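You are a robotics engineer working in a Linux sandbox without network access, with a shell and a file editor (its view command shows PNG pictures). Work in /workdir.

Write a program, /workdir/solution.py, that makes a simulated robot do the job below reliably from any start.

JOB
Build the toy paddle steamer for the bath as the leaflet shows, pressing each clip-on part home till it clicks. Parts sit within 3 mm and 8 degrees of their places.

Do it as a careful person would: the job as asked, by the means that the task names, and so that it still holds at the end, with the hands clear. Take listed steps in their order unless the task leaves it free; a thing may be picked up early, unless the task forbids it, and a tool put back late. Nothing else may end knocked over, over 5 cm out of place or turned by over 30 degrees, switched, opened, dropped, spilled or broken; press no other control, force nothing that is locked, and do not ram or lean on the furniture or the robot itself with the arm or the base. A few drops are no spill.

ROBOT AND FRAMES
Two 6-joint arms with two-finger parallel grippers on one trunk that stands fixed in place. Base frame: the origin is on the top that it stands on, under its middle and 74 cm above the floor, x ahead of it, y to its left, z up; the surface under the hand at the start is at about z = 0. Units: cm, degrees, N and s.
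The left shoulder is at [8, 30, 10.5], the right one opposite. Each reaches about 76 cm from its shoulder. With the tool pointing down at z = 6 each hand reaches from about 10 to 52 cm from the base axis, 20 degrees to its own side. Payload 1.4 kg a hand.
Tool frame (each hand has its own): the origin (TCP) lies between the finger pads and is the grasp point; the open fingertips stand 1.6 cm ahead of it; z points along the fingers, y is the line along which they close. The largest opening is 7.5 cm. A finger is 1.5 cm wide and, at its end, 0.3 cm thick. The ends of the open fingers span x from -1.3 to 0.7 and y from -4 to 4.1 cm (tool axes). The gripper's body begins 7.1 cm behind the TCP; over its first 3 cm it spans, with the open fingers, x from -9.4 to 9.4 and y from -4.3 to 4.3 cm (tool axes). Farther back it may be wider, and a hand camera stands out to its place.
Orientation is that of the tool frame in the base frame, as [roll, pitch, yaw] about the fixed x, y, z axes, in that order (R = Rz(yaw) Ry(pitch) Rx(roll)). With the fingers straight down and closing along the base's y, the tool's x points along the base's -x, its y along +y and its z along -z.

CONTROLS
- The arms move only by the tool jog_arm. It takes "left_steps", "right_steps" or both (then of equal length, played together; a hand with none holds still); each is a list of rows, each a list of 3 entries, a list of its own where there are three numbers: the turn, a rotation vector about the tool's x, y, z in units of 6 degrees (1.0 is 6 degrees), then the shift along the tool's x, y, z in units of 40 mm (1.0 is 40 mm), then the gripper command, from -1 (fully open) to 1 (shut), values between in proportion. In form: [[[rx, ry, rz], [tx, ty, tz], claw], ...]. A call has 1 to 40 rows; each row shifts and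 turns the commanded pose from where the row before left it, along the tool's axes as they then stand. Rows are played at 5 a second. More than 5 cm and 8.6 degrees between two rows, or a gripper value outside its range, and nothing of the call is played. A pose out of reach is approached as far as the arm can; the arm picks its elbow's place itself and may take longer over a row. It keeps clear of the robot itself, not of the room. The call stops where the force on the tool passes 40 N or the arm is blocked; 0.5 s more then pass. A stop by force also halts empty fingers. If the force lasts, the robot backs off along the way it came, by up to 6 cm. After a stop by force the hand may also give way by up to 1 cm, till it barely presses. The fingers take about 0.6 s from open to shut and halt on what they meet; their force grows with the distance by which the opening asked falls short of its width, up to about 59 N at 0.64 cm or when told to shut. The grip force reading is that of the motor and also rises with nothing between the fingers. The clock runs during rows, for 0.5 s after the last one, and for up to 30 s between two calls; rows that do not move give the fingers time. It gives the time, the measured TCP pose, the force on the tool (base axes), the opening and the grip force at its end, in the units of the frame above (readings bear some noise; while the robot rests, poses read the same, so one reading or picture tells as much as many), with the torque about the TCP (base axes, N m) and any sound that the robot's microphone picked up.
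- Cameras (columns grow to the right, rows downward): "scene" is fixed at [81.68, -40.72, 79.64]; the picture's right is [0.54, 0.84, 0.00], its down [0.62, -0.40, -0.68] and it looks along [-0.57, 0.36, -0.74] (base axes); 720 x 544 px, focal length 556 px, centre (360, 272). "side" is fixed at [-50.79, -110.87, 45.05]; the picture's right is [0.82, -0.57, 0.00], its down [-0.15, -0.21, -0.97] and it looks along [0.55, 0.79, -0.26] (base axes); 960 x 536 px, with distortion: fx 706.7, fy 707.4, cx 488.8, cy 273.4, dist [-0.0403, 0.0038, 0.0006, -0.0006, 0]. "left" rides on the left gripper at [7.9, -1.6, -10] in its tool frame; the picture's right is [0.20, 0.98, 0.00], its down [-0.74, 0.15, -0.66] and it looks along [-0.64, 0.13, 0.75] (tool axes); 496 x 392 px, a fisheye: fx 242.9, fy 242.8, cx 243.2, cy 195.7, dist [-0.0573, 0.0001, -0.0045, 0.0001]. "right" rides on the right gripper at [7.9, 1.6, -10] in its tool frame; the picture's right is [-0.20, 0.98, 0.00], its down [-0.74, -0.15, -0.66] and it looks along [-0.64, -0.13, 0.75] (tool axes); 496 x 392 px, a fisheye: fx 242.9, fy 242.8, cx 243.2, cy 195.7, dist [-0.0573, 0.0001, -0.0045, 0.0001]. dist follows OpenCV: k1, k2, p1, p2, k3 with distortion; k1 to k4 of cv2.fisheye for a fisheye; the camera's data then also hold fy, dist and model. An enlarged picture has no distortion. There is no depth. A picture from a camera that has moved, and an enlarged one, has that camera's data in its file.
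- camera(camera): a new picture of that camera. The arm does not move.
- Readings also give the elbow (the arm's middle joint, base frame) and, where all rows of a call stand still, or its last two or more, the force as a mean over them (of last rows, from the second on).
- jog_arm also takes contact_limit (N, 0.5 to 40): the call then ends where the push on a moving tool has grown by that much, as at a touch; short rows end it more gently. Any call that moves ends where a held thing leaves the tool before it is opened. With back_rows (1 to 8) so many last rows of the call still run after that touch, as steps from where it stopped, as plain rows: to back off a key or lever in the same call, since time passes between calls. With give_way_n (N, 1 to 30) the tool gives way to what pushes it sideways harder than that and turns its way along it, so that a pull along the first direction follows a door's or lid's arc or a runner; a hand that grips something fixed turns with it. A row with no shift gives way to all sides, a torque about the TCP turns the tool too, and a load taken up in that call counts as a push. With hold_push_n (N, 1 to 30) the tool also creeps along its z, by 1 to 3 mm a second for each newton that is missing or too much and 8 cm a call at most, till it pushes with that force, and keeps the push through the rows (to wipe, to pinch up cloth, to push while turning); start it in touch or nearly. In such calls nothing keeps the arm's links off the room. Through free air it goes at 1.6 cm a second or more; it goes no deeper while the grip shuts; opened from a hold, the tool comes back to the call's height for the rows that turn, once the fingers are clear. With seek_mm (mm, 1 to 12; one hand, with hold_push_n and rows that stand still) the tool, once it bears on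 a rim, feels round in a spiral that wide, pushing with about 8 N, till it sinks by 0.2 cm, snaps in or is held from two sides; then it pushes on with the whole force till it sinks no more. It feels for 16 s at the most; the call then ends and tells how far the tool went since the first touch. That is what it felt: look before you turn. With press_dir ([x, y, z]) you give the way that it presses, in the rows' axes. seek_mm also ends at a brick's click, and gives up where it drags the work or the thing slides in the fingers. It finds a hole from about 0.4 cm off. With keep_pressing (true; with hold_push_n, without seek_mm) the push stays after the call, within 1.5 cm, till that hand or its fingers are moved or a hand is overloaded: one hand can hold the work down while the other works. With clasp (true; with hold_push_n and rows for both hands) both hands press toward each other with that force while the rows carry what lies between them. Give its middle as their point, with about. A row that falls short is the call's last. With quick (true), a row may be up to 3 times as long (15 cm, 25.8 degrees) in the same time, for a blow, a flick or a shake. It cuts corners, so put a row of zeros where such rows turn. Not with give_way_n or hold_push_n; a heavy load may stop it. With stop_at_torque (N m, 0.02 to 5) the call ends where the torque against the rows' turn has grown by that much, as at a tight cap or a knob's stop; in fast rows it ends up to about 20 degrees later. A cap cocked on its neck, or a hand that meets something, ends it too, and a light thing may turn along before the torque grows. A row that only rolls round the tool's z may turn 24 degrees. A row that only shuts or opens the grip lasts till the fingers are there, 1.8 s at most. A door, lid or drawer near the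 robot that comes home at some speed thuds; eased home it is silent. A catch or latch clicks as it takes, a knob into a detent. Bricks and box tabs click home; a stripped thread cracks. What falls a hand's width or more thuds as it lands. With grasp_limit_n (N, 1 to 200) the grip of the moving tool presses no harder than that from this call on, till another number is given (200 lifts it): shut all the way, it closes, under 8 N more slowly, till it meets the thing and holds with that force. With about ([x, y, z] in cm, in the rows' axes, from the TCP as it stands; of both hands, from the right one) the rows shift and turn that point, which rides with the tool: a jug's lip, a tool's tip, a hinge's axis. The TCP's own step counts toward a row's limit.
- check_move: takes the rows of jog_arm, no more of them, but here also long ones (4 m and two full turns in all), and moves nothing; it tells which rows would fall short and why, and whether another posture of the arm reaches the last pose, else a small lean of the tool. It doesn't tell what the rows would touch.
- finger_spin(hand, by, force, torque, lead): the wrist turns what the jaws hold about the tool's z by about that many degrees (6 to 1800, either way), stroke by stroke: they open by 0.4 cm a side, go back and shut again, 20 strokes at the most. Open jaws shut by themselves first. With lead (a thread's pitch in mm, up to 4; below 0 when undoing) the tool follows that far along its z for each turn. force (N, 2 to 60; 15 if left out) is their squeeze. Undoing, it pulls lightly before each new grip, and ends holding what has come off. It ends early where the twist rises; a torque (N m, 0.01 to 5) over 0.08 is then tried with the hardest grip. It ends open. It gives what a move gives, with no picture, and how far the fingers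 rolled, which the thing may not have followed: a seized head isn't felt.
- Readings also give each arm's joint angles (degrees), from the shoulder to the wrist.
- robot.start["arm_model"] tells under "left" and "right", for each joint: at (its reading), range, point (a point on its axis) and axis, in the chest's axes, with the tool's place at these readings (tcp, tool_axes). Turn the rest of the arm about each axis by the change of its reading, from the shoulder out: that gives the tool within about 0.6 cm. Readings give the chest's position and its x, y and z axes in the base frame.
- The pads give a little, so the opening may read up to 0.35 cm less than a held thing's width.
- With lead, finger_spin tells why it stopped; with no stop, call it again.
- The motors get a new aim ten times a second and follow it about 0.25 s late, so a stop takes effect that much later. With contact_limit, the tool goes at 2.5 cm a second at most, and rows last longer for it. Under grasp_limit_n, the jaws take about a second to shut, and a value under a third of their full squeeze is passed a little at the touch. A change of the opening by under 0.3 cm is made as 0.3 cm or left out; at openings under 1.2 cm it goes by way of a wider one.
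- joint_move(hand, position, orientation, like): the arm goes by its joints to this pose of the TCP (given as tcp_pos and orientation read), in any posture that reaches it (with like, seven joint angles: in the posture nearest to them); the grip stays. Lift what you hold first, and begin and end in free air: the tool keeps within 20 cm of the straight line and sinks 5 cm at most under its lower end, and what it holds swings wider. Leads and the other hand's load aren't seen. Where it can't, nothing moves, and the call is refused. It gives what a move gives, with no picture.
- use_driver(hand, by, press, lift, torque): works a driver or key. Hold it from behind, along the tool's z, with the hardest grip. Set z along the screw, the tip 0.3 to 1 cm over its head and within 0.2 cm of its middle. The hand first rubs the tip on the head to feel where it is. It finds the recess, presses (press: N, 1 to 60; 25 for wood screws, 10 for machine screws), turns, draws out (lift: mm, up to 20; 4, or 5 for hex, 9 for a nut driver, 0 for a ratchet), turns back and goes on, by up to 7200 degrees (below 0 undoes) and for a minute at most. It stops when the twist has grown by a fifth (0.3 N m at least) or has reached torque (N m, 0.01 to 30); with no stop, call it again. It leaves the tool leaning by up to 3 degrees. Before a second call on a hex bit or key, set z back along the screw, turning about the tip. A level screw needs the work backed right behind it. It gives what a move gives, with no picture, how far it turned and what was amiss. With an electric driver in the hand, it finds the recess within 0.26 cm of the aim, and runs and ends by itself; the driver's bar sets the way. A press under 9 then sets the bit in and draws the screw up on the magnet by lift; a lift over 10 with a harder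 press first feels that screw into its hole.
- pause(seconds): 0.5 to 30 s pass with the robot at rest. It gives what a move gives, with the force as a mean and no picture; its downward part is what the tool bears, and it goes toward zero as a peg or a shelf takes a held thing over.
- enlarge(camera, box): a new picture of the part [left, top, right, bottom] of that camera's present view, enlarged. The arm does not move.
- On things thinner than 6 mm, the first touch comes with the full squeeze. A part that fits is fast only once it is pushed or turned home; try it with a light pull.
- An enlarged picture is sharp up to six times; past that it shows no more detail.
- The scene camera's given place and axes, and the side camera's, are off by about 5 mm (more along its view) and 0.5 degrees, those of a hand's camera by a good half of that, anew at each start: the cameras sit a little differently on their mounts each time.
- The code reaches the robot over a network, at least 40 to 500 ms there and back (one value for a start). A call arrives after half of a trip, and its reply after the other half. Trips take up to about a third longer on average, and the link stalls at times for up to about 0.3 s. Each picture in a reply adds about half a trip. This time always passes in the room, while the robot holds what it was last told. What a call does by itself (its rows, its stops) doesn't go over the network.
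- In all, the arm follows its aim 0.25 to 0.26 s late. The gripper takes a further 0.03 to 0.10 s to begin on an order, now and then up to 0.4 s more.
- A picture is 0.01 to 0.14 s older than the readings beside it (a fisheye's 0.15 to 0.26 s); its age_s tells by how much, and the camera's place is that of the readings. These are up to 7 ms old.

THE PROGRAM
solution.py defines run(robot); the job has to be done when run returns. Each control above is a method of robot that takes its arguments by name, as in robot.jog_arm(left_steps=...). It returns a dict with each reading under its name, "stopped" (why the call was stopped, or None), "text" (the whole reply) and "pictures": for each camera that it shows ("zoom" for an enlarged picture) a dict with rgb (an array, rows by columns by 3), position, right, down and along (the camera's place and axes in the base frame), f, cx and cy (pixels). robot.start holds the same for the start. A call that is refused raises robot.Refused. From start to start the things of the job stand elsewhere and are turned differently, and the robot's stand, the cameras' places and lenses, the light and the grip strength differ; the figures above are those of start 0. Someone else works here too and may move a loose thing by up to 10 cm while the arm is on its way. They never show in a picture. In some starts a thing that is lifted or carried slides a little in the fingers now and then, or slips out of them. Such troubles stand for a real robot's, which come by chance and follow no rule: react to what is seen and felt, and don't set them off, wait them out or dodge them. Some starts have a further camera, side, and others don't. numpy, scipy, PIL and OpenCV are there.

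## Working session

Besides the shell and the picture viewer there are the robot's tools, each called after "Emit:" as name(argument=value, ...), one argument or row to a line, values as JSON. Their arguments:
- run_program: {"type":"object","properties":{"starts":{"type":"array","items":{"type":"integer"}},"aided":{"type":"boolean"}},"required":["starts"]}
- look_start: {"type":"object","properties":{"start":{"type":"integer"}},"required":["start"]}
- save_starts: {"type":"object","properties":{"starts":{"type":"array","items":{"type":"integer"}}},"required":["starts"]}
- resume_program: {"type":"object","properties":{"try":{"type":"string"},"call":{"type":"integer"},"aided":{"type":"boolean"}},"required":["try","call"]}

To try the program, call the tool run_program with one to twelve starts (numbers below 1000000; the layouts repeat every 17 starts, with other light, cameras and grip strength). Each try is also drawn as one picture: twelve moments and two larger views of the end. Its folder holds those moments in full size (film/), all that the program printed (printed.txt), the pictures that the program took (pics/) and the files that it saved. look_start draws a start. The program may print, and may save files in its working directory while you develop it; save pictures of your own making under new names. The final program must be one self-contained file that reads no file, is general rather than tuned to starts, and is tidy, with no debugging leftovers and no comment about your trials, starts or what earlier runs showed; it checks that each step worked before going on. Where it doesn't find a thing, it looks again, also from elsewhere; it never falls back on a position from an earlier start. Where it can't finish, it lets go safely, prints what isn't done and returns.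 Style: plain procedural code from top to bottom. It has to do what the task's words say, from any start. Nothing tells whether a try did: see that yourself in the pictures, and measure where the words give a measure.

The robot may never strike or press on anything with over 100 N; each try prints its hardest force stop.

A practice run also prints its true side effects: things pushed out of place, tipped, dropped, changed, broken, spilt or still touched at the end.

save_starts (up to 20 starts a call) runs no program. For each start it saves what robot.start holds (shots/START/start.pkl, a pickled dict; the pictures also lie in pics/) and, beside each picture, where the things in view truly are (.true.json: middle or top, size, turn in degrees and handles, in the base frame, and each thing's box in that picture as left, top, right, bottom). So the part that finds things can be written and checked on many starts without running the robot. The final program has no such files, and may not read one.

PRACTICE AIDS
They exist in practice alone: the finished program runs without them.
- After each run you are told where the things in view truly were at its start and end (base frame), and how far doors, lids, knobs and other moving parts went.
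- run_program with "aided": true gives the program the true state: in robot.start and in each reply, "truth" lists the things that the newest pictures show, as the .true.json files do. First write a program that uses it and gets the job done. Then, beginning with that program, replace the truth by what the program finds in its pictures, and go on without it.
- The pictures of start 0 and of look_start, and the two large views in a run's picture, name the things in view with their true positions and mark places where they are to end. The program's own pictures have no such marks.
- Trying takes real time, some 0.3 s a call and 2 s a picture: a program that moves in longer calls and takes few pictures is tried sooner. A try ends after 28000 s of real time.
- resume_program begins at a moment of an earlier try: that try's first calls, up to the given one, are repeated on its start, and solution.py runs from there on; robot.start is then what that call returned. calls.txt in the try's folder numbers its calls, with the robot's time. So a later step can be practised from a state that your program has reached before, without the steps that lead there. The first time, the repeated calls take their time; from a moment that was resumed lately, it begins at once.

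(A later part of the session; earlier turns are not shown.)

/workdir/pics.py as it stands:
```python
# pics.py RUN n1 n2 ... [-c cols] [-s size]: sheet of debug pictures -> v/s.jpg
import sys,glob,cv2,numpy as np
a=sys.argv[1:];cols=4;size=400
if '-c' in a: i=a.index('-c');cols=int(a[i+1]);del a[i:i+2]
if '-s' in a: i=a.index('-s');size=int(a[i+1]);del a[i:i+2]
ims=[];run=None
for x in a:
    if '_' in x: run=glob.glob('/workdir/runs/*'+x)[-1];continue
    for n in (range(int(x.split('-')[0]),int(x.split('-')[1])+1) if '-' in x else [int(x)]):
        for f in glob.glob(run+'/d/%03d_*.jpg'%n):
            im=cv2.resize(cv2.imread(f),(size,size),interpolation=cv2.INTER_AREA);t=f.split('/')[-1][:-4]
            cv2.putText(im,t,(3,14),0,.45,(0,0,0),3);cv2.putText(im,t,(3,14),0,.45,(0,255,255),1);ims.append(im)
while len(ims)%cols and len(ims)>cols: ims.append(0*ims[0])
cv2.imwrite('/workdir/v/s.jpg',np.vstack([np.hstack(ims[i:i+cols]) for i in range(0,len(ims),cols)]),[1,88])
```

```bash
cd /workdir && cat p/50_look.py p/55_survey.py
```

```text
# ---------------------------------------------------------------- looking, and learning where the hands truly are

PICTURE_AGE = 0.3


def jaws(arm):
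    """The shapes and poses of the two fingers, the palm and what the hand holds."""
    T = tool(arm)
    held = [(SHAPES[arm["held"]["kind"]], T @ arm["held"]["grip"])] if arm["held"] else []
    return [(finger, T @ shift(0, side * arm["gap"] / 2, 0)) for side, finger in FINGERS.items()] + [(PALM, T)] + held


def bodies(world, without=None):
    """The shapes and poses of the parts whose places are known."""
    return [(SHAPES[part["kind"]], part["T"]) for part in world["parts"] if part["T"] is not None and part is not without]


def hiding(world, arm, landmarks):
    """All that may hide the landmarks."""
    return jaws(arm) + [body for body in bodies(world) if not any(body[1] is T for _, T in landmarks)]


def camera(arm):
    return tool(arm) @ mount(arm)


def hand_view(arm, point, radius):
    """An enlarged picture of the hand's camera that shows radius cm round the point."""
    lens, X = arm["lens"], apply(inv(camera(arm)), point)
    size, off = np.array(lens["rgb"].shape[1::-1]), np.arctan2(norm(X[:2]), X[2])
    half = np.clip(lens["f"] * np.arctan(radius / norm(X)), 41, size.min() / 2 - 10)
    middle = [lens["cx"], lens["cy"]] + lens["f"] * off * (1 + lens["dist"][0] * off ** 2) * unit(X[:2])
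    middle = np.clip(middle, half + 1, size - half - 1)
    time.sleep(PICTURE_AGE * arm.pop("moved", False))
    reply = arm["robot"].enlarge(camera=arm["hand"], box=[int(v) for v in np.r_[middle - half, middle + half]])
    DEV["rgb"] = reply["pictures"]["zoom"]["rgb"]  #DEV
    return make_view(reply["pictures"]["zoom"], camera(arm))


def find_mount(arm):
    """Fits the open fingers to the picture. Gives the fit's support, and how far the camera is off its given place."""
    view, T = hand_view(arm, apply(tool(arm), [-1, 0, -1]), 8), tool(arm)
    pieces, palm = [(finger, inv(T) @ M) for finger, M in jaws(arm)[:2]], jaws(arm)[2:]
    starts = [shift(*deeper * unit(T[:3, 3] - view["T"][:3, 3])) @ T for deeper in np.linspace(-1.6, 1.6, 9)]
    starts += [shift(*slide(view, [(finger, S @ M) for finger, M in pieces], palm, 0.9)) @ S for S in starts]
    best = max((fit([view], pieces, S, spread(0.001, 0.4), 0.15, palm, np.zeros(3), T, rounds=4) for S in starts),
               key=lambda result: result["support"])
    note("mount", arm["hand"], best["support"], (inv(T) @ best["T"])[:3, 3])  #DEV
    show("mount", view, [(f, best["T"] @ M) for f, M in pieces])  #DEV
    return best["support"], -(inv(T) @ best["T"])[:3, 3]


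def camera_shift(arm, errors, reference, local):
    """How the camera that these errors give lies off a reference pose, and how that changes with each error."""
    def off(e):
        return difference(frames_of(arm, errors=e)[6] @ mount(arm, e), reference, local)

    here = off(errors)
    return here, np.array([off(errors + 1e-5 * step) - here for step in np.eye(24)]).T / 1e-5


def locate(world, arm, view, landmarks, point, start=HERE):
    """Corrects the arm's errors and the view's pose by fitting landmarks near the point. Tells whether they fitted."""
    before, local = arm["errors"], apply(inv(view["T"]), point)
    floor = np.linalg.inv(spread(0.04, 0.015))
    H = camera_shift(arm, before, view["T"], local)[1]
    expected = H @ arm["doubt"] @ H.T + floor
    prior, reach = np.linalg.inv(expected), min(2 * np.sqrt(np.trace(expected[3:, 3:])), 1.2)
    others, result = hiding(world, arm, landmarks), dict(support=-1)
    keep("locate", view, others, marks=[([k for k in SHAPES if SHAPES[k] is s][0], T) for s, T in landmarks], point=point, prior=prior, reach=reach) if DEV.get("keep_locate") else 0  #DEV
    for wide in (reach, 0.5 * reach, 2 * reach):
        if result["support"] < 0.68:
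            T = fit([view], landmarks, start, prior, wide, others, point, HERE, 400, 2 + (wide > 0.4))["T"]
            result = max(result, fit([view], landmarks, T, prior, 0.1, others, point, HERE, 700, 1),
                         key=lambda r: r["support"])
    d = difference(result["T"], HERE, point)
    note("locate", arm["hand"], "reach %.2f support %.2f n %d" % (reach, result["support"], result["points"]),  #DEV
         np.degrees(d[:3]), d[3:], "chi %.1f" % (d @ prior @ d))  #DEV
    show("locate", view, [(s, result["T"] @ T) for s, T in landmarks], others)  #DEV
    if result["support"] < 0.48 or result["points"] < 60 or d @ prior @ d > 80:
        return False
    view["T"] = inv(result["T"]) @ view["T"]
    for _ in range(3):
        off, H = camera_shift(arm, arm["errors"], view["T"], local)
        expected = H @ arm["doubt"] @ H.T + floor
        gain = arm["doubt"] @ H.T @ np.linalg.inv(expected)
        arm["errors"] = before + gain @ (H @ (arm["errors"] - before) - off)
    learnt = expected - np.linalg.inv(np.linalg.inv(expected) + result["data"])
    arm["doubt"] = arm["doubt"] - gain @ learnt @ gain.T
    return True


def at_height(view, uv, z):
    """The points at this height that the pixels show."""
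    ray = rays(view, uv) @ view["T"][:3, :3].T
    return view["T"][:3, 3] + ray * (z - view["T"][2, 3]) / np.minimum(ray[..., 2:], -1e-3)


def gaze(arm, point, distance, lean, sway=0, roll=0, aside=0):
    """The posture at which the camera looks at the point from this far, or by some degrees past the fingers."""
    outward = np.degrees(np.arctan2(*(point - arm["shoulder"][:3, 3])[1::-1]))
    R = rz(outward) @ ry(90 - lean) @ rz(sway) @ rx(roll) @ TOOL[:3, :3]
    return posture(arm, pose(R, point - R @ apply(mount(arm), rx(aside) @ [0, 0, distance])))


def all_pixels(view):
    return np.moveaxis(np.indices(view["size"][::-1])[::-1], 0, -1)


def shown(view, kind, T, others):
    """The share of a part that is in the picture and not hidden by the others."""
    X = apply(inv(view["T"]) @ T, skin(kind)[:100])
    return (in_picture(view, pixels(view, X)) & (cast(view, others, pixels(view, X))[0] > X[:, 2])).mean()


def spot_hull(arm):
    """Looks for the hull from where the hand is. Gives the view and the hull's pose in it, if it is found."""
    view = hand_view(arm, apply(camera(arm), [0, 0, 30]), 40)
    X = at_height(view, all_pixels(view), 3)
    blue = likeness(view["image"], "blue") * (np.abs(X[..., :2] - (40, 0)) < (22, 45)).all(-1)
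    point = X[np.unravel_index(cv2.GaussianBlur(blue, (0, 0), 20).argmax(), blue.shape)]
    view = hand_view(arm, point, 22)
    result = search(view, "hull", point, 9, lambda R: R[:, 2, 2] > 0.94, jaws(arm), depth=4)
    note("hull", result["score"], result["support"])  #DEV
    show("hull", view, [(SHAPES["hull"], result["T"])], jaws(arm))  #DEV
    return view, result["T"] if result["support"] > 0.62 and shown(view, "hull", result["T"], jaws(arm)) > 0.75 else None


def boat_marks(world, without=None):
    """The boat as far as it is built, but for the paddle shaft, which may have turned."""
    return [(SHAPES[part["kind"]], part["T"]) for part in world["parts"]
            if part["seated"] and part is not without and part["kind"] != "shaft"]


def landmarks_of(world):
    """The board and the boat."""
    return boat_marks(world) + [(SHAPES["board"], world["boat"])]


def calibrate(world, arm):
    """Finds the hull, and learns the arm's errors by looking at it in several postures. Tells whether that worked."""
    first, mounts = not world["parts"], [(0.4, np.zeros(3))]
    postures = [own_side(arm, [-base, -20, 5, pitch, 0, roll]) for base, pitch, roll in
                ((35, 65, 0), (50, 65, 0), (22, 70, 0), (35, 75, 35), (45, 55, -30), (60, 75, 0), (10, 75, 0))]
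    for q in postures:
        if max(support for support, _ in mounts) < 0.6:
            jog(arm, [q], WIDEST)
            mounts.append(find_mount(arm))
    arm["errors"][MOUNT][3:] += max(mounts, key=lambda found: found[0])[1]
    for q in postures:
        jog(arm, [q], WIDEST)
        view, T = spot_hull(arm)
        if T is not None:
            if first:
                world["boat"] = pose(turn_between(T[:3, 2], UP) @ T[:3, :3], np.r_[T[:2, 3], BOARD_TOP])
                world["parts"] = [dict(kind="hull", T=world["boat"].copy(), seated=True)]
                world["ground"] = fixed_heights(world)
            if locate(world, arm, view, landmarks_of(world), world["boat"][:3, 3], T @ inv(world["boat"])):
                break
    else:
        return False
    middle, good = apply(world["boat"], [0, 0, 2]), 0
    for distance, lean, sway, roll in ((29, 18, 0, 0), (28, 18, 20, 60), (28, 20, -20, -60), (26, 30, 0, 0),
                                       (26, 20, -20, 25), (26, 20, 20, -25)):
        q = gaze(arm, middle, distance, lean, sway, roll)
        if leeway(q) > 0 and good < 4:
            travel(world, arm, q)
            good += locate(world, arm, hand_view(arm, middle, 18), landmarks_of(world), middle)
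            arm["located"] = good >= 2
    note("errors", np.degrees(arm["errors"][:9]), arm["errors"][9:12], np.degrees(arm["errors"][18:21]), arm["errors"][21:])  #DEV
    return arm["located"]


# ---------------------------------------------------------------- finding the loose parts

# The colour by which each part is noticed, and the least area of it in cm2; large parts come first.
MARKS = dict(deck=("tan", 40), shaft=("red", 6), cabin=("white", 12), guard=("yellow", 3), motor=("green", 3),
             funnel=("red", 2), roof=("red", 3), wheelhouse=("teal", 2.5), ring=("orange", 1.2), knob=("yellow", 1),
             flag=("purple", 0.8), barrel=("brown", 0.8), lantern=("black", 1), basket=("black", 1.5),
             mast=("white", 1.5), ballast=("steel", 2))
CHART_SCALE = 5
CHART = np.moveaxis(np.mgrid[-54:54:1 / CHART_SCALE, -41:19:1 / CHART_SCALE, 0.6:1][..., 0], 0, -1)
FAINT, GOOD, SURE = 0.33, 0.5, 0.6


def likely(kind, thorough=False):
    """A test of which turns a resting part may have."""
    def test(R):
        up = R[:, 2]
        if kind == "shaft":
            return np.abs(up[:, 1]) < 0.4
        if thorough or kind in ROUND:
            return np.ones(len(R), bool)
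        lying = dict(guard=[1], knob=[1], flag=[1], wheelhouse=[0, 1], ballast=[0]).get(kind, [])
        return (up[:, 2] > 0.85) | (np.abs(up[:, lying]) > 0.85).any(1)
    return test


@cache
def sides(kind):
    """The planes of a part's convex hull, and their distances from its middle."""
    planes = ConvexHull(SHAPES[kind]["V"]).equations
    return planes[:, :3], -planes[:, 3] - planes[:, :3] @ SHAPES[kind]["middle"]


def middle_of(kind, T):
    return apply(T, SHAPES[kind]["middle"])


def floors(world, point, reach):
    """Height maps of what a part may rest on: without the board's pegs and rails, and with them and the boat."""
    built = world["ground"].copy()
    for part in world["parts"]:
        if part["seated"] and norm((middle_of(part["kind"], part["T"]) - point)[:2]) < SHAPES[part["kind"]]["radius"] + reach:
            pile(CORNER, built, apply(part["T"], skin(part["kind"])))
    return (cv2.morphologyEx(world["ground"], cv2.MORPH_OPEN, np.ones((9, 9), np.uint8)),
            cv2.erode(built, np.ones((3, 3), np.uint8)))


def sinking(ground, points, sight):
    """How far the points have to go along the line of sight to rest on the ground."""
    depth = 0.0
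    for _ in range(4):
        moved = points + depth * sight
        gap = (moved[:, 2] - ground[cells(CORNER, CELLS, moved)]).min()
        depth += np.clip(gap / -min(sight[2], -0.3), -1.5, 1.5)
    return depth if abs(gap) < 0.1 else np.inf


def rested(world, view, kind, free, others):
    """The fit of a part that rests on what is under it, flat or leaning, if the picture allows it; else nothing."""
    middle, (normals, distances) = middle_of(kind, free["T"]), sides(kind)
    sight = unit(middle - view["T"][:3, 3])
    normals = normals @ free["T"][:3, :3].T
    flat = turn_between(normals[np.argmin(distances + 99 * (normals[:, 2] > -0.98))], -UP)
    grounds = floors(world, middle, SHAPES[kind]["radius"] + 2)
    for R, tilt in [(flat, 0.1)] * int(angle(flat) < 12) + [(np.eye(3), 3)]:
        T = nudge(free["T"], np.r_[rotvec(R), 0, 0, 0], middle)
        points = apply(T, np.vstack([SHAPES[kind]["V"], skin(kind)[:1500]]))
        depth = min((sinking(ground, points, sight) for ground in grounds), key=abs)
        if abs(depth) < 5:
            result = fit([view], [(SHAPES[kind], HERE)], shift(*depth * sight) @ T,
                         spread((tilt, tilt, 8), (0.3, 0.3, 0.004)), 0.2, others)
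            note("   rested", kind, tilt, "%.2f free %.2f" % (result["support"], free["support"]), "depth %.2f%%" % (100 * (middle_of(kind, result["T"]) - middle) @ sight / norm(middle - view["T"][:3, 3])))  #DEV
            if result["support"] > free["support"] - 0.1:
                return result
    return None


def lifted(world, view, kind, T):
    """The pose T, brought nearer along the line of sight where it would sink the part into the table or the board."""
    middle = middle_of(kind, T)
    sight = unit(middle - view["T"][:3, 3])
    ground = cv2.erode(np.minimum(floors(world, middle, 0)[0], BOARD_TOP), np.ones((5, 5), np.uint8))
    return shift(*sight * min(sinking(ground - 0.12, apply(T, SHAPES[kind]["V"]), sight), 0)) @ T


def outline(view, shape, T):
    """The convex outline of a body in the picture."""
    X = apply(inv(view["T"]) @ T, shape["V"])
    return cv2.convexHull(np.clip(pixels(view, X), -3000, 3000).astype(np.int32)) if X[:, 2].max() > 1 else None


def chart(world, arm, view):
    """The view laid flat on the table, and which of its pixels differ from the top and belong to nothing known."""
    free, places = np.ones(view["size"][::-1], np.uint8), apply(world["boat"], CHART)
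    for shape, T in bodies(world) + jaws(arm):
        corners = outline(view, shape, T)
        if corners is not None:
            cv2.fillConvexPoly(free, corners, 0)
    board = edge_points(view, [(SHAPES["board"], world["boat"])], (), 3000)["uv"].astype(int)
    rim = np.zeros_like(free)
    rim[board[:, 1], board[:, 0]] = 1
    free = cv2.erode(free, np.ones((5, 5), np.uint8)) * (1 - cv2.dilate(rim, np.ones((3, 3), np.uint8)))
    uv = project(view, places)
    inside = in_picture(view, uv) & (norm(places - view["T"][:3, 3]) < 2.3 * view["T"][2, 3])
    low = cv2.dilate(world["ground"], np.ones((7, 7), np.uint8))[cells(CORNER, CELLS, places)] < 1.9
    flat = sample(view["image"], uv)
    top = cv2.medianBlur(np.clip(flat * (0.5, 1, 1) + (0, 128, 128), 0, 255).astype(np.uint8), 61)
    top = (top.astype(np.float32) - np.float32([0, 128, 128])) * np.float32([2, 1, 1])
    apart = rise(norm(flat - top) / (top[..., 0] + 30), 0.16, 0.04)
    return flat, apart, (sample(free, uv) > 0) & inside & low


def overlap(world, kind, T):
    """The greatest share of a part at this pose that would lie within another one that is solid."""
    shares = [0]
    for part in world["parts"]:
        if part["T"] is not None and part["kind"] not in ("hull", "deck"):
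            normals, distances = sides(part["kind"])
            points = apply(inv(part["T"]) @ T, skin(kind)[:200]) - SHAPES[part["kind"]]["middle"]
            shares.append((points @ normals.T < distances - 0.1).all(1).mean())
    return max(shares)


def identify(world, arm, kinds, point, reach, thorough=False):
    """Takes a closer look at a point. Gives the score, kind and pose of the part that fits best there."""
    view = hand_view(arm, point, max(SHAPES[kind]["radius"] for kind in kinds) * 1.15 + reach + 0.5)
    others, found = jaws(arm) + bodies(world), [(0, kinds[0], None)]
    for kind in kinds:
        result = search(view, kind, point, reach + 0.35 * SHAPES[kind]["radius"], likely(kind, thorough), others, 1.5)
        if result["points"] > 50 and result["score"] > 0.3:
            resting = rested(world, view, kind, result, others)
            score = result["score"] * (resting["support"] / result["support"] if resting else 0.8)
            T = lifted(world, view, kind, (resting or result)["T"])
            score *= min(shown(view, kind, T, others) / 0.7, 1) * (1 - min(overlap(world, kind, T), 0.5))
            found.append((score, kind, T))
    score, kind, T = max(found, key=lambda f: f[0])  #DEV
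    note("identify", point, [(k, "%.2f" % s) for s, k, _ in found[1:]])  #DEV
    if score > FAINT: show("%s_%.2f" % (kind, score), view, [(SHAPES[kind], T)], others)  #DEV
    return max(found, key=lambda f: f[0])


def loose_parts(world):
    return [part for part in world["parts"] if part["T"] is not None and not part["seated"]]


def missing(world, kind=None):
    return [part for part in world["parts"]
            if part["T"] is None and "grip" not in part and kind in (None, part["kind"])]


def blurred(image, cm):
    small = cv2.resize(image.astype(np.float32), None, fx=0.5, fy=0.5, interpolation=cv2.INTER_AREA)
    return cv2.resize(cv2.GaussianBlur(small, (0, 0), cm * CHART_SCALE / 2), image.shape[::-1])


def scan(world, arm, thorough=False):
    """Looks for the missing parts in all that the hand's camera sees from where it is. Doubtful finds become leads."""
    view, places = hand_view(arm, apply(camera(arm), [0, -4, 30]), 60), apply(world["boat"], CHART)
    locate(world, arm, view, landmarks_of(world), at_height(view, view["size"] * (0.5, 0.3), 1))
    tried = {colour: np.zeros(CHART.shape[:2], bool) for colour, _ in MARKS.values()}
    flat, apart, free = chart(world, arm, view)
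    for kind, (colour, least) in MARKS.items():
        radius = SHAPES[kind]["radius"]
        for _ in range(3):
            wanted = {part["kind"] for part in missing(world) if thorough or part["kind"] != "mast"}
            if kind not in wanted:
                break
            like = likeness(flat, colour)
            share = blurred(like * (free & ~tried[colour]) * (1 if kind == "deck" else apart), 0.55 * radius)
            if colour in HUES and kind != "deck":
                share -= np.maximum(blurred(like * free, 1.5 * radius) - 0.15, 0)
            point = places[np.unravel_index(share.argmax(), share.shape)]
            if share.max() * 2 * np.pi * (0.55 * radius) ** 2 < 0.6 * least:
                break
            kinds = sorted(k for k in wanted if MARKS[k][0] == colour and SHAPES[k]["radius"] <= radius + 0.7)
            points = [point] + [at_height(view, project(view, point), BOARD_TOP + radius)] * (kind == "mast")
            note("candidate", kind, "share %.2f" % share.max())  #DEV
            score, found, T = max((identify(world, arm, kinds, p, 0.8 + 0.15 * radius, thorough) for p in points),
                                  key=lambda f: f[0])
            if score > SURE:
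                missing(world, found)[0]["T"] = T
                flat, apart, free = chart(world, arm, view)
            else:
                tried[colour] |= norm(places - point) < min(radius, 2.0)
                if score > FAINT:
                    world["leads"].append((score, found, middle_of(found, T)))


# Postures of the left arm for looking over the table; the right arm's are their mirror images.
LOOKOUTS = np.array([(-45, 8, -8, 80, 0, 0), (-5, 8, -8, 80, 0, 0), (25, -5, 5, 82, 0, 0), (-15, -25, 25, 84, 0, 0),
                     (-65, -25, 25, 84, 0, 0)])
MORE_LOOKOUTS = np.array([(-30, 15, -10, 70, 0, 70), (0, 15, -10, 70, 0, 70), (10, 15, -10, 70, 0, -70),
                          (-25, 15, -10, 70, 0, -70), (-55, 0, 5, 75, 0, -70), (-75, -10, 15, 84, 0, 0),
                          (40, -25, 25, 84, 0, 0)])
PARK = np.array([85, -10, 5, 82, 0, 0])


def make_way(world, arm):
    """Parks the other arm."""
    for other in world["arms"].values():
        if other is not arm and np.abs(other["aim"] - own_side(other, PARK)).max() > 5:
            travel(world, other, own_side(other, PARK))


def survey(world, arm, lookouts, thorough=False):
    """Looks for the missing parts from one lookout after another."""
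    for q in lookouts:
        if missing(world):
            make_way(world, arm)
            travel(world, arm, own_side(arm, q), 0)
            scan(world, arm, thorough)


def view_from_above(world, point, size, choice=0, facing=None):
    """Takes a hand to where its camera has a clear view of a thing of this size at the point. Gives that arm.

    Each higher choice is a view from another side. With facing, the camera is to lie in that direction.
    """
    field, options = room(world), []
    turns = [(lean, sway, roll) for lean in range(5, 56, 10) for sway in (-25, 0, 25) for roll in range(-100, 101, 50)]
    for arm in world["arms"].values():
        q = np.array([gaze(arm, point, far + size, *turn, 20) for turn in turns for far in (20, 25, 30)])
        q = q[(leeway(q) > 3) & (tool(arm, q)[:, 2, 3] > 10)]
        for each in q[clearance_at(arm, field, q, 0) > 1.5] if len(q) else ():
            to_eye = (tool(arm, each) @ mount(arm))[:3, 3] - point
            line = point + np.linspace(size + 0.5, 14, 15)[:, None] * unit(to_eye)
            slant = 3 * abs(unit(to_eye)[2] - 0.8) if facing is None else 8 * norm(unit(to_eye) - facing)
            options.append([0.1 * norm(to_eye) + slant + 2 * max(1.5 - clearance(field, line, 0), 0), unit(to_eye), arm, each])
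        lookout = LOOKOUTS[2 * (point[1] * SIDE[arm["hand"]] > 30)]
        options.append([20 + norm(point - arm["shoulder"][:3, 3]), UP, arm, own_side(arm, lookout)])
    for _ in range(choice):
        taken = min(options, key=lambda option: option[0])[1]
        for option in options:
            option[0] += 3 * np.exp(-(norm(option[1] - taken) / 0.5) ** 2)
    _, _, arm, q = min(options, key=lambda option: option[0])
    make_way(world, arm)
    travel(world, arm, q, 0)
    locate(world, arm, hand_view(arm, point, 40), landmarks_of(world), point)
    return arm


def follow_leads(world):
    """Takes a close look at each doubtful find, the likeliest first."""
    leads, world["leads"], seen = sorted(world["leads"], key=lambda lead: -lead[0]), [], []
    for score, kind, point in leads:
        known = [middle_of(part["kind"], part["T"]) for part in world["parts"] if part["T"] is not None]
        near = [p for k, p in seen if k == kind]
        if missing(world, kind) and len(near) < 4 and norm(np.array(known + near) - point).min() > 1.5:
            note("lead", kind, score, point)  #DEV
            seen.append((kind, point))
            kinds = sorted({part["kind"] for part in missing(world) if MARKS[part["kind"]][0] == MARKS[kind][0]
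                            and abs(SHAPES[part["kind"]]["radius"] - SHAPES[kind]["radius"]) < 1.5})
            for choice in range(2):
                arm = view_from_above(world, point, SHAPES[kind]["radius"], choice)
                score, found, T = identify(world, arm, kinds, point, 1.2, True)
                if score > GOOD + 0.05 * (choice == 0):
                    missing(world, found)[0]["T"] = T
                if not FAINT < score <= GOOD + 0.05:
                    break


def sightings(world, arm, kind, point):
    """Places round the point, on the boat as well, that show the colour or the shape of a lost part."""
    view, colour, radius = hand_view(arm, point, 16), MARKS[kind][0], SHAPES[kind]["radius"]
    like, found = likeness(view["image"], colour), []
    for shape, T in jaws(arm) + [body for body in bodies(world) if COLOURS.index(colour) in body[0]["C"]]:
        corners = outline(view, shape, T)
        if corners is not None:
            cv2.fillConvexPoly(like, corners, 0)
    like[world["ground"][cells(CORNER, CELLS, at_height(view, all_pixels(view), 1))] > 3] = 0
    size = min(radius, 2.5) * view["f"] / norm(point - view["T"][:3, 3])
    heat = cv2.GaussianBlur(like, (0, 0), 0.45 * size) - cv2.GaussianBlur(like, (0, 0), 1.4 * size)
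    if colour in ("white", "steel"):
        found = [project(view, middle_of(kind, T)) for T in guesses(view, kind, point, 11, likely(kind, True), 3)]
    while heat.max() > 0.04 and len(found) < 3 + 2 * (colour not in HUES):
        found.append(np.unravel_index(heat.argmax(), heat.shape)[::-1])
        cv2.circle(heat, [int(v) for v in found[-1]], int(1.5 * size), 0, -1)
    ground, places = floors(world, point, 20)[1], []
    for uv in found:
        line = at_height(view, uv, np.arange(14, -0.1, -0.25)[:, None])
        over = line[:, 2] - ground[cells(CORNER, CELLS, line)]
        places += [line[np.argmax(over < height)] for height in (1.1, radius)[:1 + (kind == "mast")]]
    return places


def set_up(robot, world):
    """Learns where the hands, the boat and the parts are. Tells whether the hands and the boat are known."""
    world.update(robot=robot, parts=[], boat=None, leads=[], snap=0, pop=0)
    world["arms"] = {hand: make_arm(world, robot, hand) for hand in SIDE}
    left, right = world["arms"].values()
    jog(right, [np.array([0, 0, 5, 70, 0, 0]), own_side(right, PARK)])
    jog(left, [np.array([0, 0, 5, 70, 0, 0])])
    if not calibrate(world, left):
        return False
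    world["parts"] += [dict(kind=step["kind"], T=None, seated=False, fast=False, failed=0, moves=0, searches=0, last=None)
                       for step in LEAFLET]
    survey(world, left, LOOKOUTS)
    make_way(world, right)
    if not calibrate(world, right):
        return False
    world["ground"] = fixed_heights(world)
    world["leads"].append((SURE, "mast", apply(world["boat"], MAST_PEG + SHAPES["mast"]["middle"])))
    survey(world, right, LOOKOUTS)
    follow_leads(world)
    for arm in (right, left):
        survey(world, arm, MORE_LOOKOUTS, True)
        follow_leads(world)
    return True
```

```bash
cd /workdir && cat runs/030_start2/log.txt | cut -c1-200 | head -120; ls runs/030_start2/ runs/030_start2/d | head -60
```

```text
   8.3 #4 c1 mount left 0.73 [-0.44  0.3   0.51]
   8.3 #4 c1    pic 1 mount
  10.4 #7 c1 hull 0.68 0.74
  10.4 #7 c1    pic 2 hull
  10.4 #7 c1 locate left reach 1.20 support 0.66 n 778 [-0.62  1.07  0.37] [-0.34  0.49  0.39] chi 0.9
  10.4 #7 c1    pic 3 locate
  10.4 #7 c1 travel left [-54.17  39.25 -35.13  68.33  -0.27  -2.37] 1 short 0.10
  15.0 #9 c2 locate left reach 1.20 support 0.62 n 538 [-0.71 -0.02 -0.16] [-0.3  -0.2   0.17] chi 5.0
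  15.0 #9 c2    pic 4 locate
  15.0 #9 c2 travel left [-58.89  47.28 -48.2   75.27  20.49  52.7 ] 1 short 0.10
  18.7 #11 c2 locate left reach 0.62 support 0.76 n 504 [-0.17 -0.27  0.05] [-0.14 -0.12  0.05] chi 2.1
  18.7 #11 c2    pic 5 locate
  18.7 #11 c2 travel left [-54.19  29.33  -7.68  38.21  -0.23  -2.35] 1 short 0.30
  22.3 #13 c2 locate left reach 0.53 support 0.66 n 414 [-0.15  0.   -0.1 ] [0.03 0.21 0.1 ] chi 3.3
  22.3 #13 c2    pic 6 locate
  22.3 #13 c2 travel left [-41.13  47.59 -41.24  67.92 -24.7   36.05] 3 short 0.30
  25.8 #15 c2 locate left reach 0.51 support 0.62 n 619 [-0.23 -0.08 -0.12] [-0.19  0.03  0.06] chi 2.8
  25.8 #15 c2    pic 7 locate
  25.8 #15 c2 errors [-0.18  0.46  0.09 -0.18  0.57  0.51  0.31 -0.62  0.01] [ 0.15 -0.66 -0.19] [ 0.11 -0.23  0.  ] [ 0.47 -0.3  -0.51]
  25.8 #15 c2 travel left [-45.   8.  -8.  80.   0.   0.] 1 short 0.17
  28.8 #17 c2 locate left reach 0.51 support 0.67 n 621 [-0.06 -0.23 -0.26] [-0.07 -0.1   0.23] chi 8.0
  28.8 #17 c2    pic 8 locate
  28.8 #17 c2 candidate deck share 0.39
  28.8 #18 c3    rested deck 0.10 0.82 free 0.82 depth 1.29%
  28.8 #18 c3 identify [ 28.99 -17.25   1.5 ] [('deck', '0.69')]
  28.8 #18 c3    pic 9 deck_0.69
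  28.8 #18 c3 candidate shaft share 0.10
  28.8 #19 c3    rested funnel 3 0.52 free 0.53 depth 0.28%
  28.8 #19 c4    rested shaft 0.10 0.51 free 0.77 depth -2.36%
  28.8 #19 c4    rested shaft 3 0.68 free 0.77 depth -2.45%
  28.8 #19 c4 identify [52.64  1.48  1.5 ] [('funnel', '0.43'), ('roof', '0.36'), ('shaft', '0.61')]
  28.8 #19 c4    pic 10 shaft_0.61
  28.8 #19 c4 candidate cabin share 0.13
  28.8 #20 c4 identify [53.26  7.07  1.5 ] [('cabin', '0.28')]
  28.8 #20 c4 candidate guard share 0.14
  28.8 #21 c5    rested guard 0.10 0.58 free 0.81 depth -2.28%
  28.8 #21 c5    rested guard 3 0.79 free 0.81 depth -1.46%
  28.8 #21 c5    rested knob 3 0.58 free 0.66 depth -2.92%
  28.8 #21 c5 identify [ 19.12 -40.43   1.5 ] [('guard', '0.74'), ('knob', '0.46')]
  28.8 #21 c5    pic 11 guard_0.74
  28.8 #21 c5 candidate motor share 0.51
  28.8 #22 c6    rested motor 0.10 0.41 free 0.82 depth -2.82%
  28.8 #22 c6    rested motor 3 0.69 free 0.82 depth -2.24%
  28.8 #22 c6 identify [47.3  23.09  1.5 ] [('motor', '0.58')]
  28.8 #22 c6    pic 12 motor_0.58
  28.8 #22 c6 candidate motor share 0.13
  28.8 #23 c6    rested motor 0.10 0.44 free 0.82 depth -2.75%
  28.8 #23 c6    rested motor 3 0.70 free 0.82 depth -2.27%
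  28.8 #23 c6 identify [45.1 22.5  1.5] [('motor', '0.57')]
  28.8 #23 c6    pic 13 motor_0.57
  28.8 #23 c6 candidate motor share 0.10
  28.8 #24 c6    rested motor 0.10 0.47 free 0.82 depth -2.85%
  28.8 #24 c6    rested motor 3 0.71 free 0.82 depth -2.39%
  28.8 #24 c6 identify [49.31 23.89  1.5 ] [('motor', '0.57')]
  28.8 #24 c6    pic 14 motor_0.57
  28.8 #24 c6 candidate ring share 0.43
  28.8 #25 c6    rested ring 0.10 0.66 free 0.71 depth 7.57%
  28.8 #25 c6 identify [21.29 17.77  1.5 ] [('ring', '0.08')]
  28.8 #25 c6 candidate knob share 0.21
  28.8 #26 c6    rested knob 0.10 0.59 free 0.61 depth 3.39%
  28.8 #26 c6 identify [ 32.52 -39.87   1.5 ] [('knob', '0.46')]
  28.8 #26 c6    pic 15 knob_0.46
  28.8 #26 c6 candidate flag share 0.27
  28.8 #27 c7    rested flag 0.10 0.75 free 0.80 depth -0.89%
  28.8 #27 c7 identify [35.04  1.93  1.5 ] [('flag', '0.72')]
  28.8 #27 c7    pic 16 flag_0.72
  28.8 #27 c7 candidate barrel share 0.47
  28.8 #28 c7 identify [21.29 17.57  1.5 ] []
  28.8 #28 c7 candidate barrel share 0.43
  28.8 #29 c7    rested barrel 3 0.51 free 0.50 depth -0.57%
  28.8 #29 c7 identify [22.84  2.96  1.5 ] [('barrel', '0.34')]
  28.8 #29 c7    pic 17 barrel_0.34
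  28.8 #29 c7 candidate barrel share 0.36
  28.8 #30 c7    rested barrel 0.10 0.82 free 0.83 depth -0.68%
  28.8 #30 c7 identify [47.27 10.09  1.5 ] [('barrel', '0.68')]
  28.8 #30 c7    pic 18 barrel_0.68
  28.8 #30 c7 candidate lantern share 0.30
  28.8 #31 c8    rested basket 0.10 0.74 free 0.76 depth -1.31%
  28.8 #31 c8    rested lantern 3 0.38 free 0.50 depth -9.83%
  28.8 #31 c8 identify [29.83 -1.66  1.5 ] [('basket', '0.57'), ('lantern', '0.31')]
  28.8 #31 c8    pic 19 basket_0.57
  28.8 #31 c8 candidate lantern share 0.17
  28.8 #32 c8    rested basket 3 0.58 free 0.72 depth 7.77%
  28.8 #32 c8    rested lantern 3 0.57 free 0.58 depth 0.21%
  28.8 #32 c8 identify [ 39.34 -32.69   1.5 ] [('basket', '0.41'), ('lantern', '0.45')]
  28.8 #32 c8    pic 20 lantern_0.45
  28.8 #32 c8 candidate lantern share 0.17
  28.8 #33 c8    rested basket 3 0.39 free 0.61 depth -10.40%
  28.8 #33 c8 identify [35.47 12.73  1.5 ] [('basket', '0.28')]
  28.8 #33 c8 candidate ballast share 0.58
  28.8 #34 c9    rested ballast 3 0.39 free 0.41 depth -1.66%
  28.8 #34 c9 identify [29.83 -1.86  1.5 ] [('ballast', '0.35')]
  28.8 #34 c9    pic 21 ballast_0.35
  28.8 #34 c9 candidate ballast share 0.57
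  28.8 #35 c9    rested ballast 0.10 0.38 free 0.74 depth -3.38%
  28.8 #35 c9    rested ballast 3 0.47 free 0.74 depth -3.59%
  28.8 #35 c9 identify [35.27 13.13  1.5 ] [('ballast', '0.59')]
  28.8 #35 c9    pic 22 ballast_0.59
  28.8 #35 c9 candidate ballast share 0.50
  28.8 #36 c9    rested ballast 3 0.50 free 0.51 depth -3.93%
  28.8 #36 c9 identify [53.06  6.87  1.5 ] [('ballast', '0.48')]
  28.8 #36 c9    pic 23 ballast_0.48
  28.8 #36 c9 travel left [-5.  8. -8. 80.  0.  0.] 1 short 0.40
  46.7 #38 c9 locate left reach 0.63 support 0.67 n 686 [-0.29 -0.6  -0.05] [-0.04  0.08 -0.17] chi 11.0
  46.7 #38 c9    pic 24 locate
  46.7 #38 c9 candidate cabin share 0.28
  46.7 #39 c10 identify [ 52.58 -19.12   1.5 ] [('cabin', '0.37')]
  46.7 #39 c10    pic 25 cabin_0.37
  46.7 #39 c10 candidate cabin share 0.17
  46.7 #40 c10 identify [53.06  7.47  1.5 ] [('cabin', '0.27')]
  46.7 #40 c10 candidate cabin share 0.16
  46.7 #41 c10    rested cabin 3 0.34 free 0.35 depth -0.03%
  46.7 #41 c10 identify [36.67 12.72  1.5 ] [('cabin', '0.32')]
  46.7 #41 c10 candidate motor share 0.41
  46.7 #42 c10    rested motor 0.10 0.31 free 0.75 depth -3.05%
  46.7 #42 c10    rested motor 3 0.58 free 0.75 depth -2.39%
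  46.7 #42 c10 identify [46.9  23.09  1.5 ] [('motor', '0.55')]
  46.7 #42 c10    pic 26 motor_0.55
  46.7 #42 c10 candidate ring share 0.50
  46.7 #43 c10 identify [21.29 17.77  1.5 ] []
runs/030_start2/:
calls.txt
d
film
film.png
log.txt
pics
printed.txt
solution.py

runs/030_start2/d:
001_mount.jpg
002_hull.jpg
003_locate.jpg
004_locate.jpg
005_locate.jpg
006_locate.jpg
007_locate.jpg
008_locate.jpg
009_deck_0.69.jpg
010_shaft_0.61.jpg
011_guard_0.74.jpg
012_motor_0.58.jpg
013_motor_0.57.jpg
014_motor_0.57.jpg
015_knob_0.46.jpg
016_flag_0.72.jpg
017_barrel_0.34.jpg
018_barrel_0.68.jpg
019_basket_0.57.jpg
020_lantern_0.45.jpg
021_ballast_0.35.jpg
022_ballast_0.59.jpg
023_ballast_0.48.jpg
024_locate.jpg
025_cabin_0.37.jpg
026_motor_0.55.jpg
027_ring_0.50.jpg
028_basket_0.67.jpg
029_ballast_0.59.jpg
030_ballast_0.54.jpg
031_ballast_0.37.jpg
032_locate.jpg
033_cabin_0.33.jpg
034_motor_0.72.jpg
035_knob_0.61.jpg
036_lantern_0.60.jpg
037_ballast_0.63.jpg
038_locate.jpg
039_ring_0.72.jpg
040_locate.jpg
041_mount.jpg
042_hull.jpg
043_locate.jpg
044_hull.jpg
045_locate.jpg
046_locate.jpg
047_locate.jpg
048_locate.jpg
049_locate.jpg
```

```bash
cd /workdir && tail -32 runs/030_start2/log.txt | cut -c1-220; python pics.py 030_start2 40-49 -c 4 -s 400
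```

```text
  67.1 #64 c14 candidate lantern share 0.12
  67.1 #65 c14 identify [13.11 26.79  1.5 ] []
  67.1 #65 c14 travel left [ 85. -10.   5.  82.   0.   0.] 1 short -0.00
  79.0 #68 c14 mount right 0.72 [-0.16 -0.06  0.19]
  79.0 #68 c14    pic 41 mount
  81.2 #71 c14 hull 0.54 0.64
  81.2 #71 c14    pic 42 hull
  81.2 #71 c14 locate right reach 1.20 support 0.33 n 800 [  18.55   15.32 -164.06] [0.17 2.08 2.27] chi 3486.2
  81.2 #71 c14    pic 43 locate
  83.9 #74 c14 hull 0.75 0.83
  83.9 #74 c14    pic 44 hull
  83.9 #74 c15 locate right reach 1.20 support 0.65 n 668 [-1.11 -9.96  0.4 ] [ 1.64 -0.22  1.79] chi 53.0
  83.9 #74 c15    pic 45 locate
  83.9 #74 c15 travel right [ 29.6  -25.97  44.19  49.06 -10.05   5.79] 1 short 0.10
  87.5 #76 c15 locate right reach 1.20 support 0.31 n 433 [-0.21 -0.29  0.32] [-0.85 -0.35 -0.09] chi 14.9
  87.5 #76 c15    pic 46 locate
  87.5 #76 c15 travel right [ 12.28 -14.21  33.1   50.36  15.3   48.94] 1 short 0.10
  91.0 #78 c15 locate right reach 1.20 support 0.29 n 527 [ 0.54 -0.03 -0.12] [ 1.47 -0.66 -0.11] chi 20.7
  91.0 #78 c15    pic 47 locate
  91.0 #78 c15 travel right [ 39.04 -18.99  41.48  51.13 -32.27 -43.22] 1 short 0.10
  96.1 #80 c15 locate right reach 1.20 support 0.32 n 395 [-0.78 -1.53 -0.08] [ 0.93 -0.22  0.28] chi 8.9
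  96.1 #80 c15    pic 48 locate
  96.1 #80 c15 travel right [ 29.43 -33.87  59.86  29.56 -12.01   4.66] 2 short 0.17
 100.3 #82 c16 locate right reach 1.20 support 0.43 n 369 [ 1.16 -0.58 -0.02] [0.56 0.03 1.43] chi 48.4
 100.3 #82 c16    pic 49 locate
 100.3 #82 c16 travel right [ 49.89  -4.6   36.93  46.78 -33.96  53.81] 1 short 0.73
 103.3 #84 c16 locate right reach 1.20 support 0.33 n 379 [-0.06 -2.46  0.76] [0.14 0.33 0.62] chi 8.5
 103.3 #84 c16    pic 50 locate
 103.3 #84 c16 travel right [ -2.34 -16.04  45.22  44.23  19.31 -51.42] 1 short 0.10
 107.3 #86 c16 locate right reach 1.20 support 0.27 n 408 [ 2.53 -0.24 -0.71] [0.46 0.15 0.79] chi 12.3
 107.3 #86 c16    pic 51 locate
 107.3 #86 c16 errors [-0.33  1.6  -6.22  9.31  6.07  4.7   0.34  0.42 -0.02] [5.55 0.4  0.34] [-0.09  0.41  0.1 ] [ 0.15  0.06 -0.2 ]
```

View /workdir/v/s.jpg

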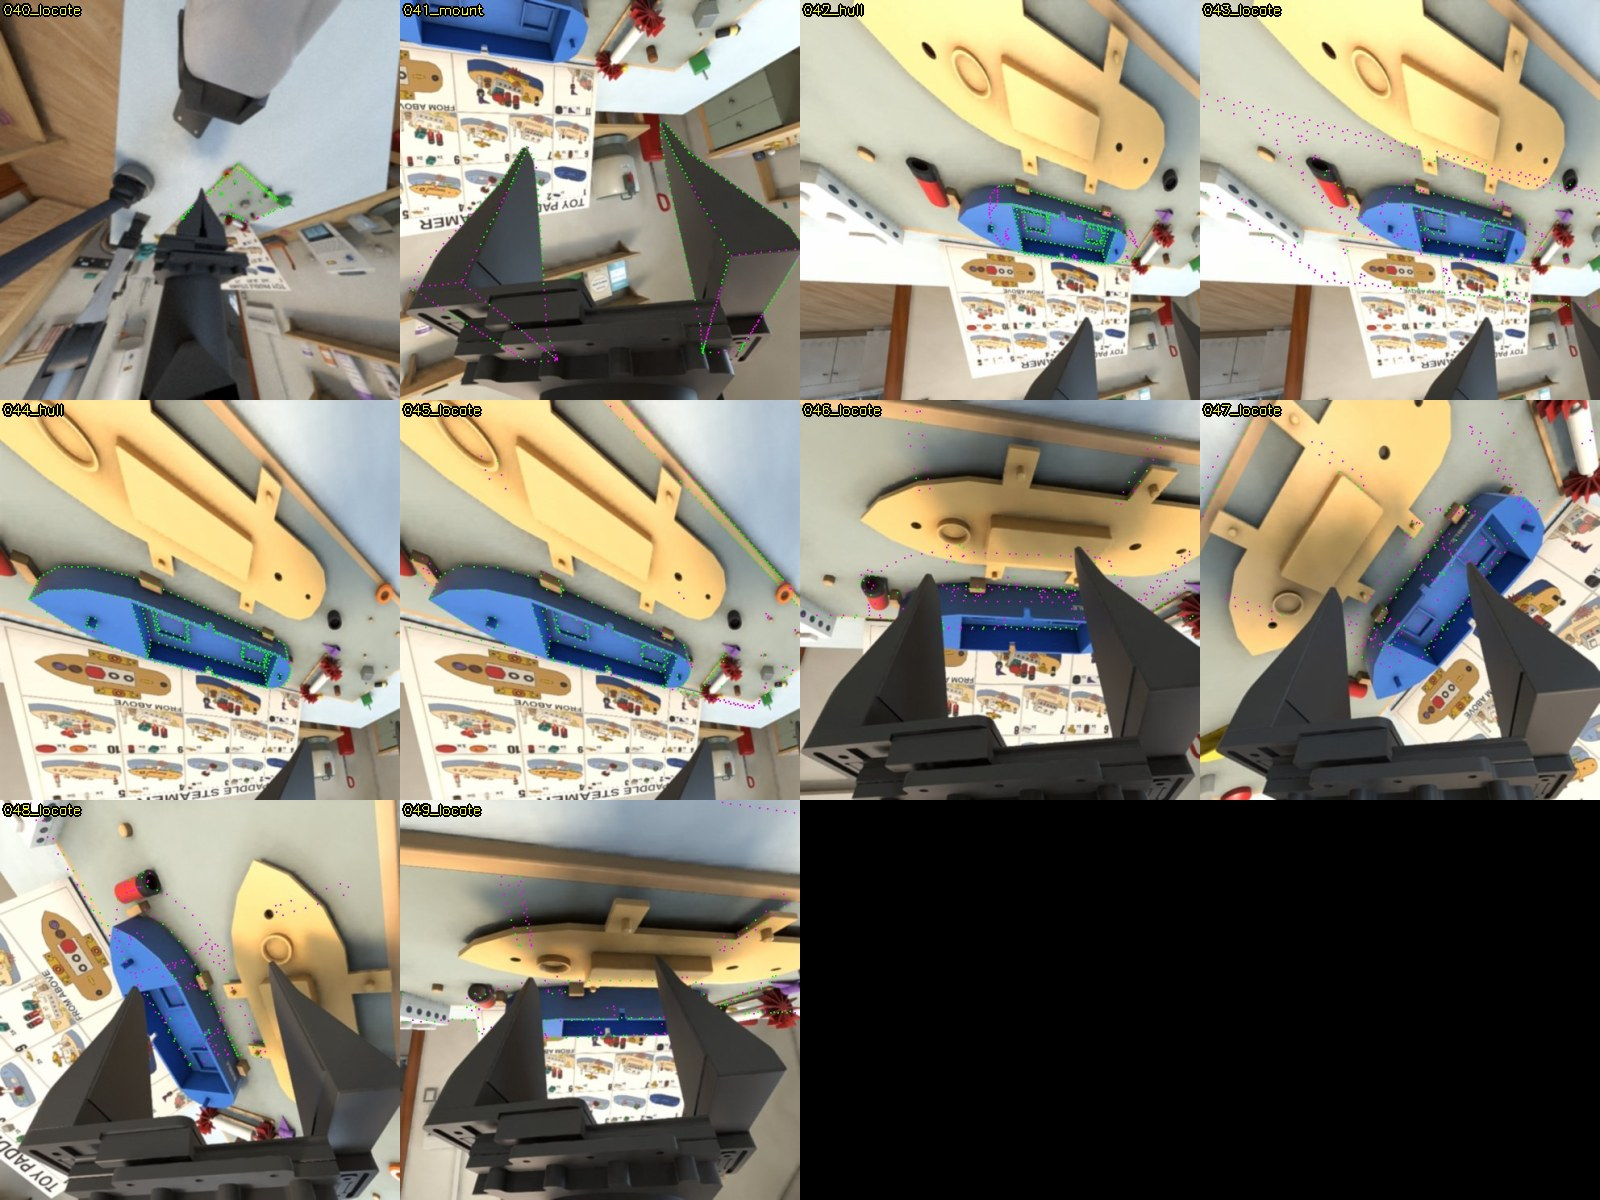

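```bash
cd /workdir && python pics.py 030_start2 3 8 44 45 -c 2 -s 760; cat runs/030_start2/printed.txt | head -30; cat runs/030_start2/calls.txt | sed -n 60,90p | cut -c1-200
```

```text
Not done: the boat was not found, so nothing is built.
60 64.0 s enlarge
61 67.1 s jog_arm
62 67.6 s enlarge
63 68.2 s enlarge
64 68.7 s enlarge
65 69.3 s enlarge
66 74.8 s jog_arm
67 79.0 s jog_arm
68 79.6 s enlarge
69 81.2 s jog_arm
70 81.7 s enlarge
71 82.1 s enlarge
72 83.9 s jog_arm
73 84.5 s enlarge
74 84.9 s enlarge
75 87.5 s jog_arm
76 88.1 s enlarge
77 91.0 s jog_arm
78 91.6 s enlarge
79 96.1 s jog_arm
80 96.7 s enlarge
81 100.3 s jog_arm
82 100.9 s enlarge
83 103.3 s jog_arm
84 103.9 s enlarge
85 107.3 s jog_arm
86 107.8 s enlarge
```

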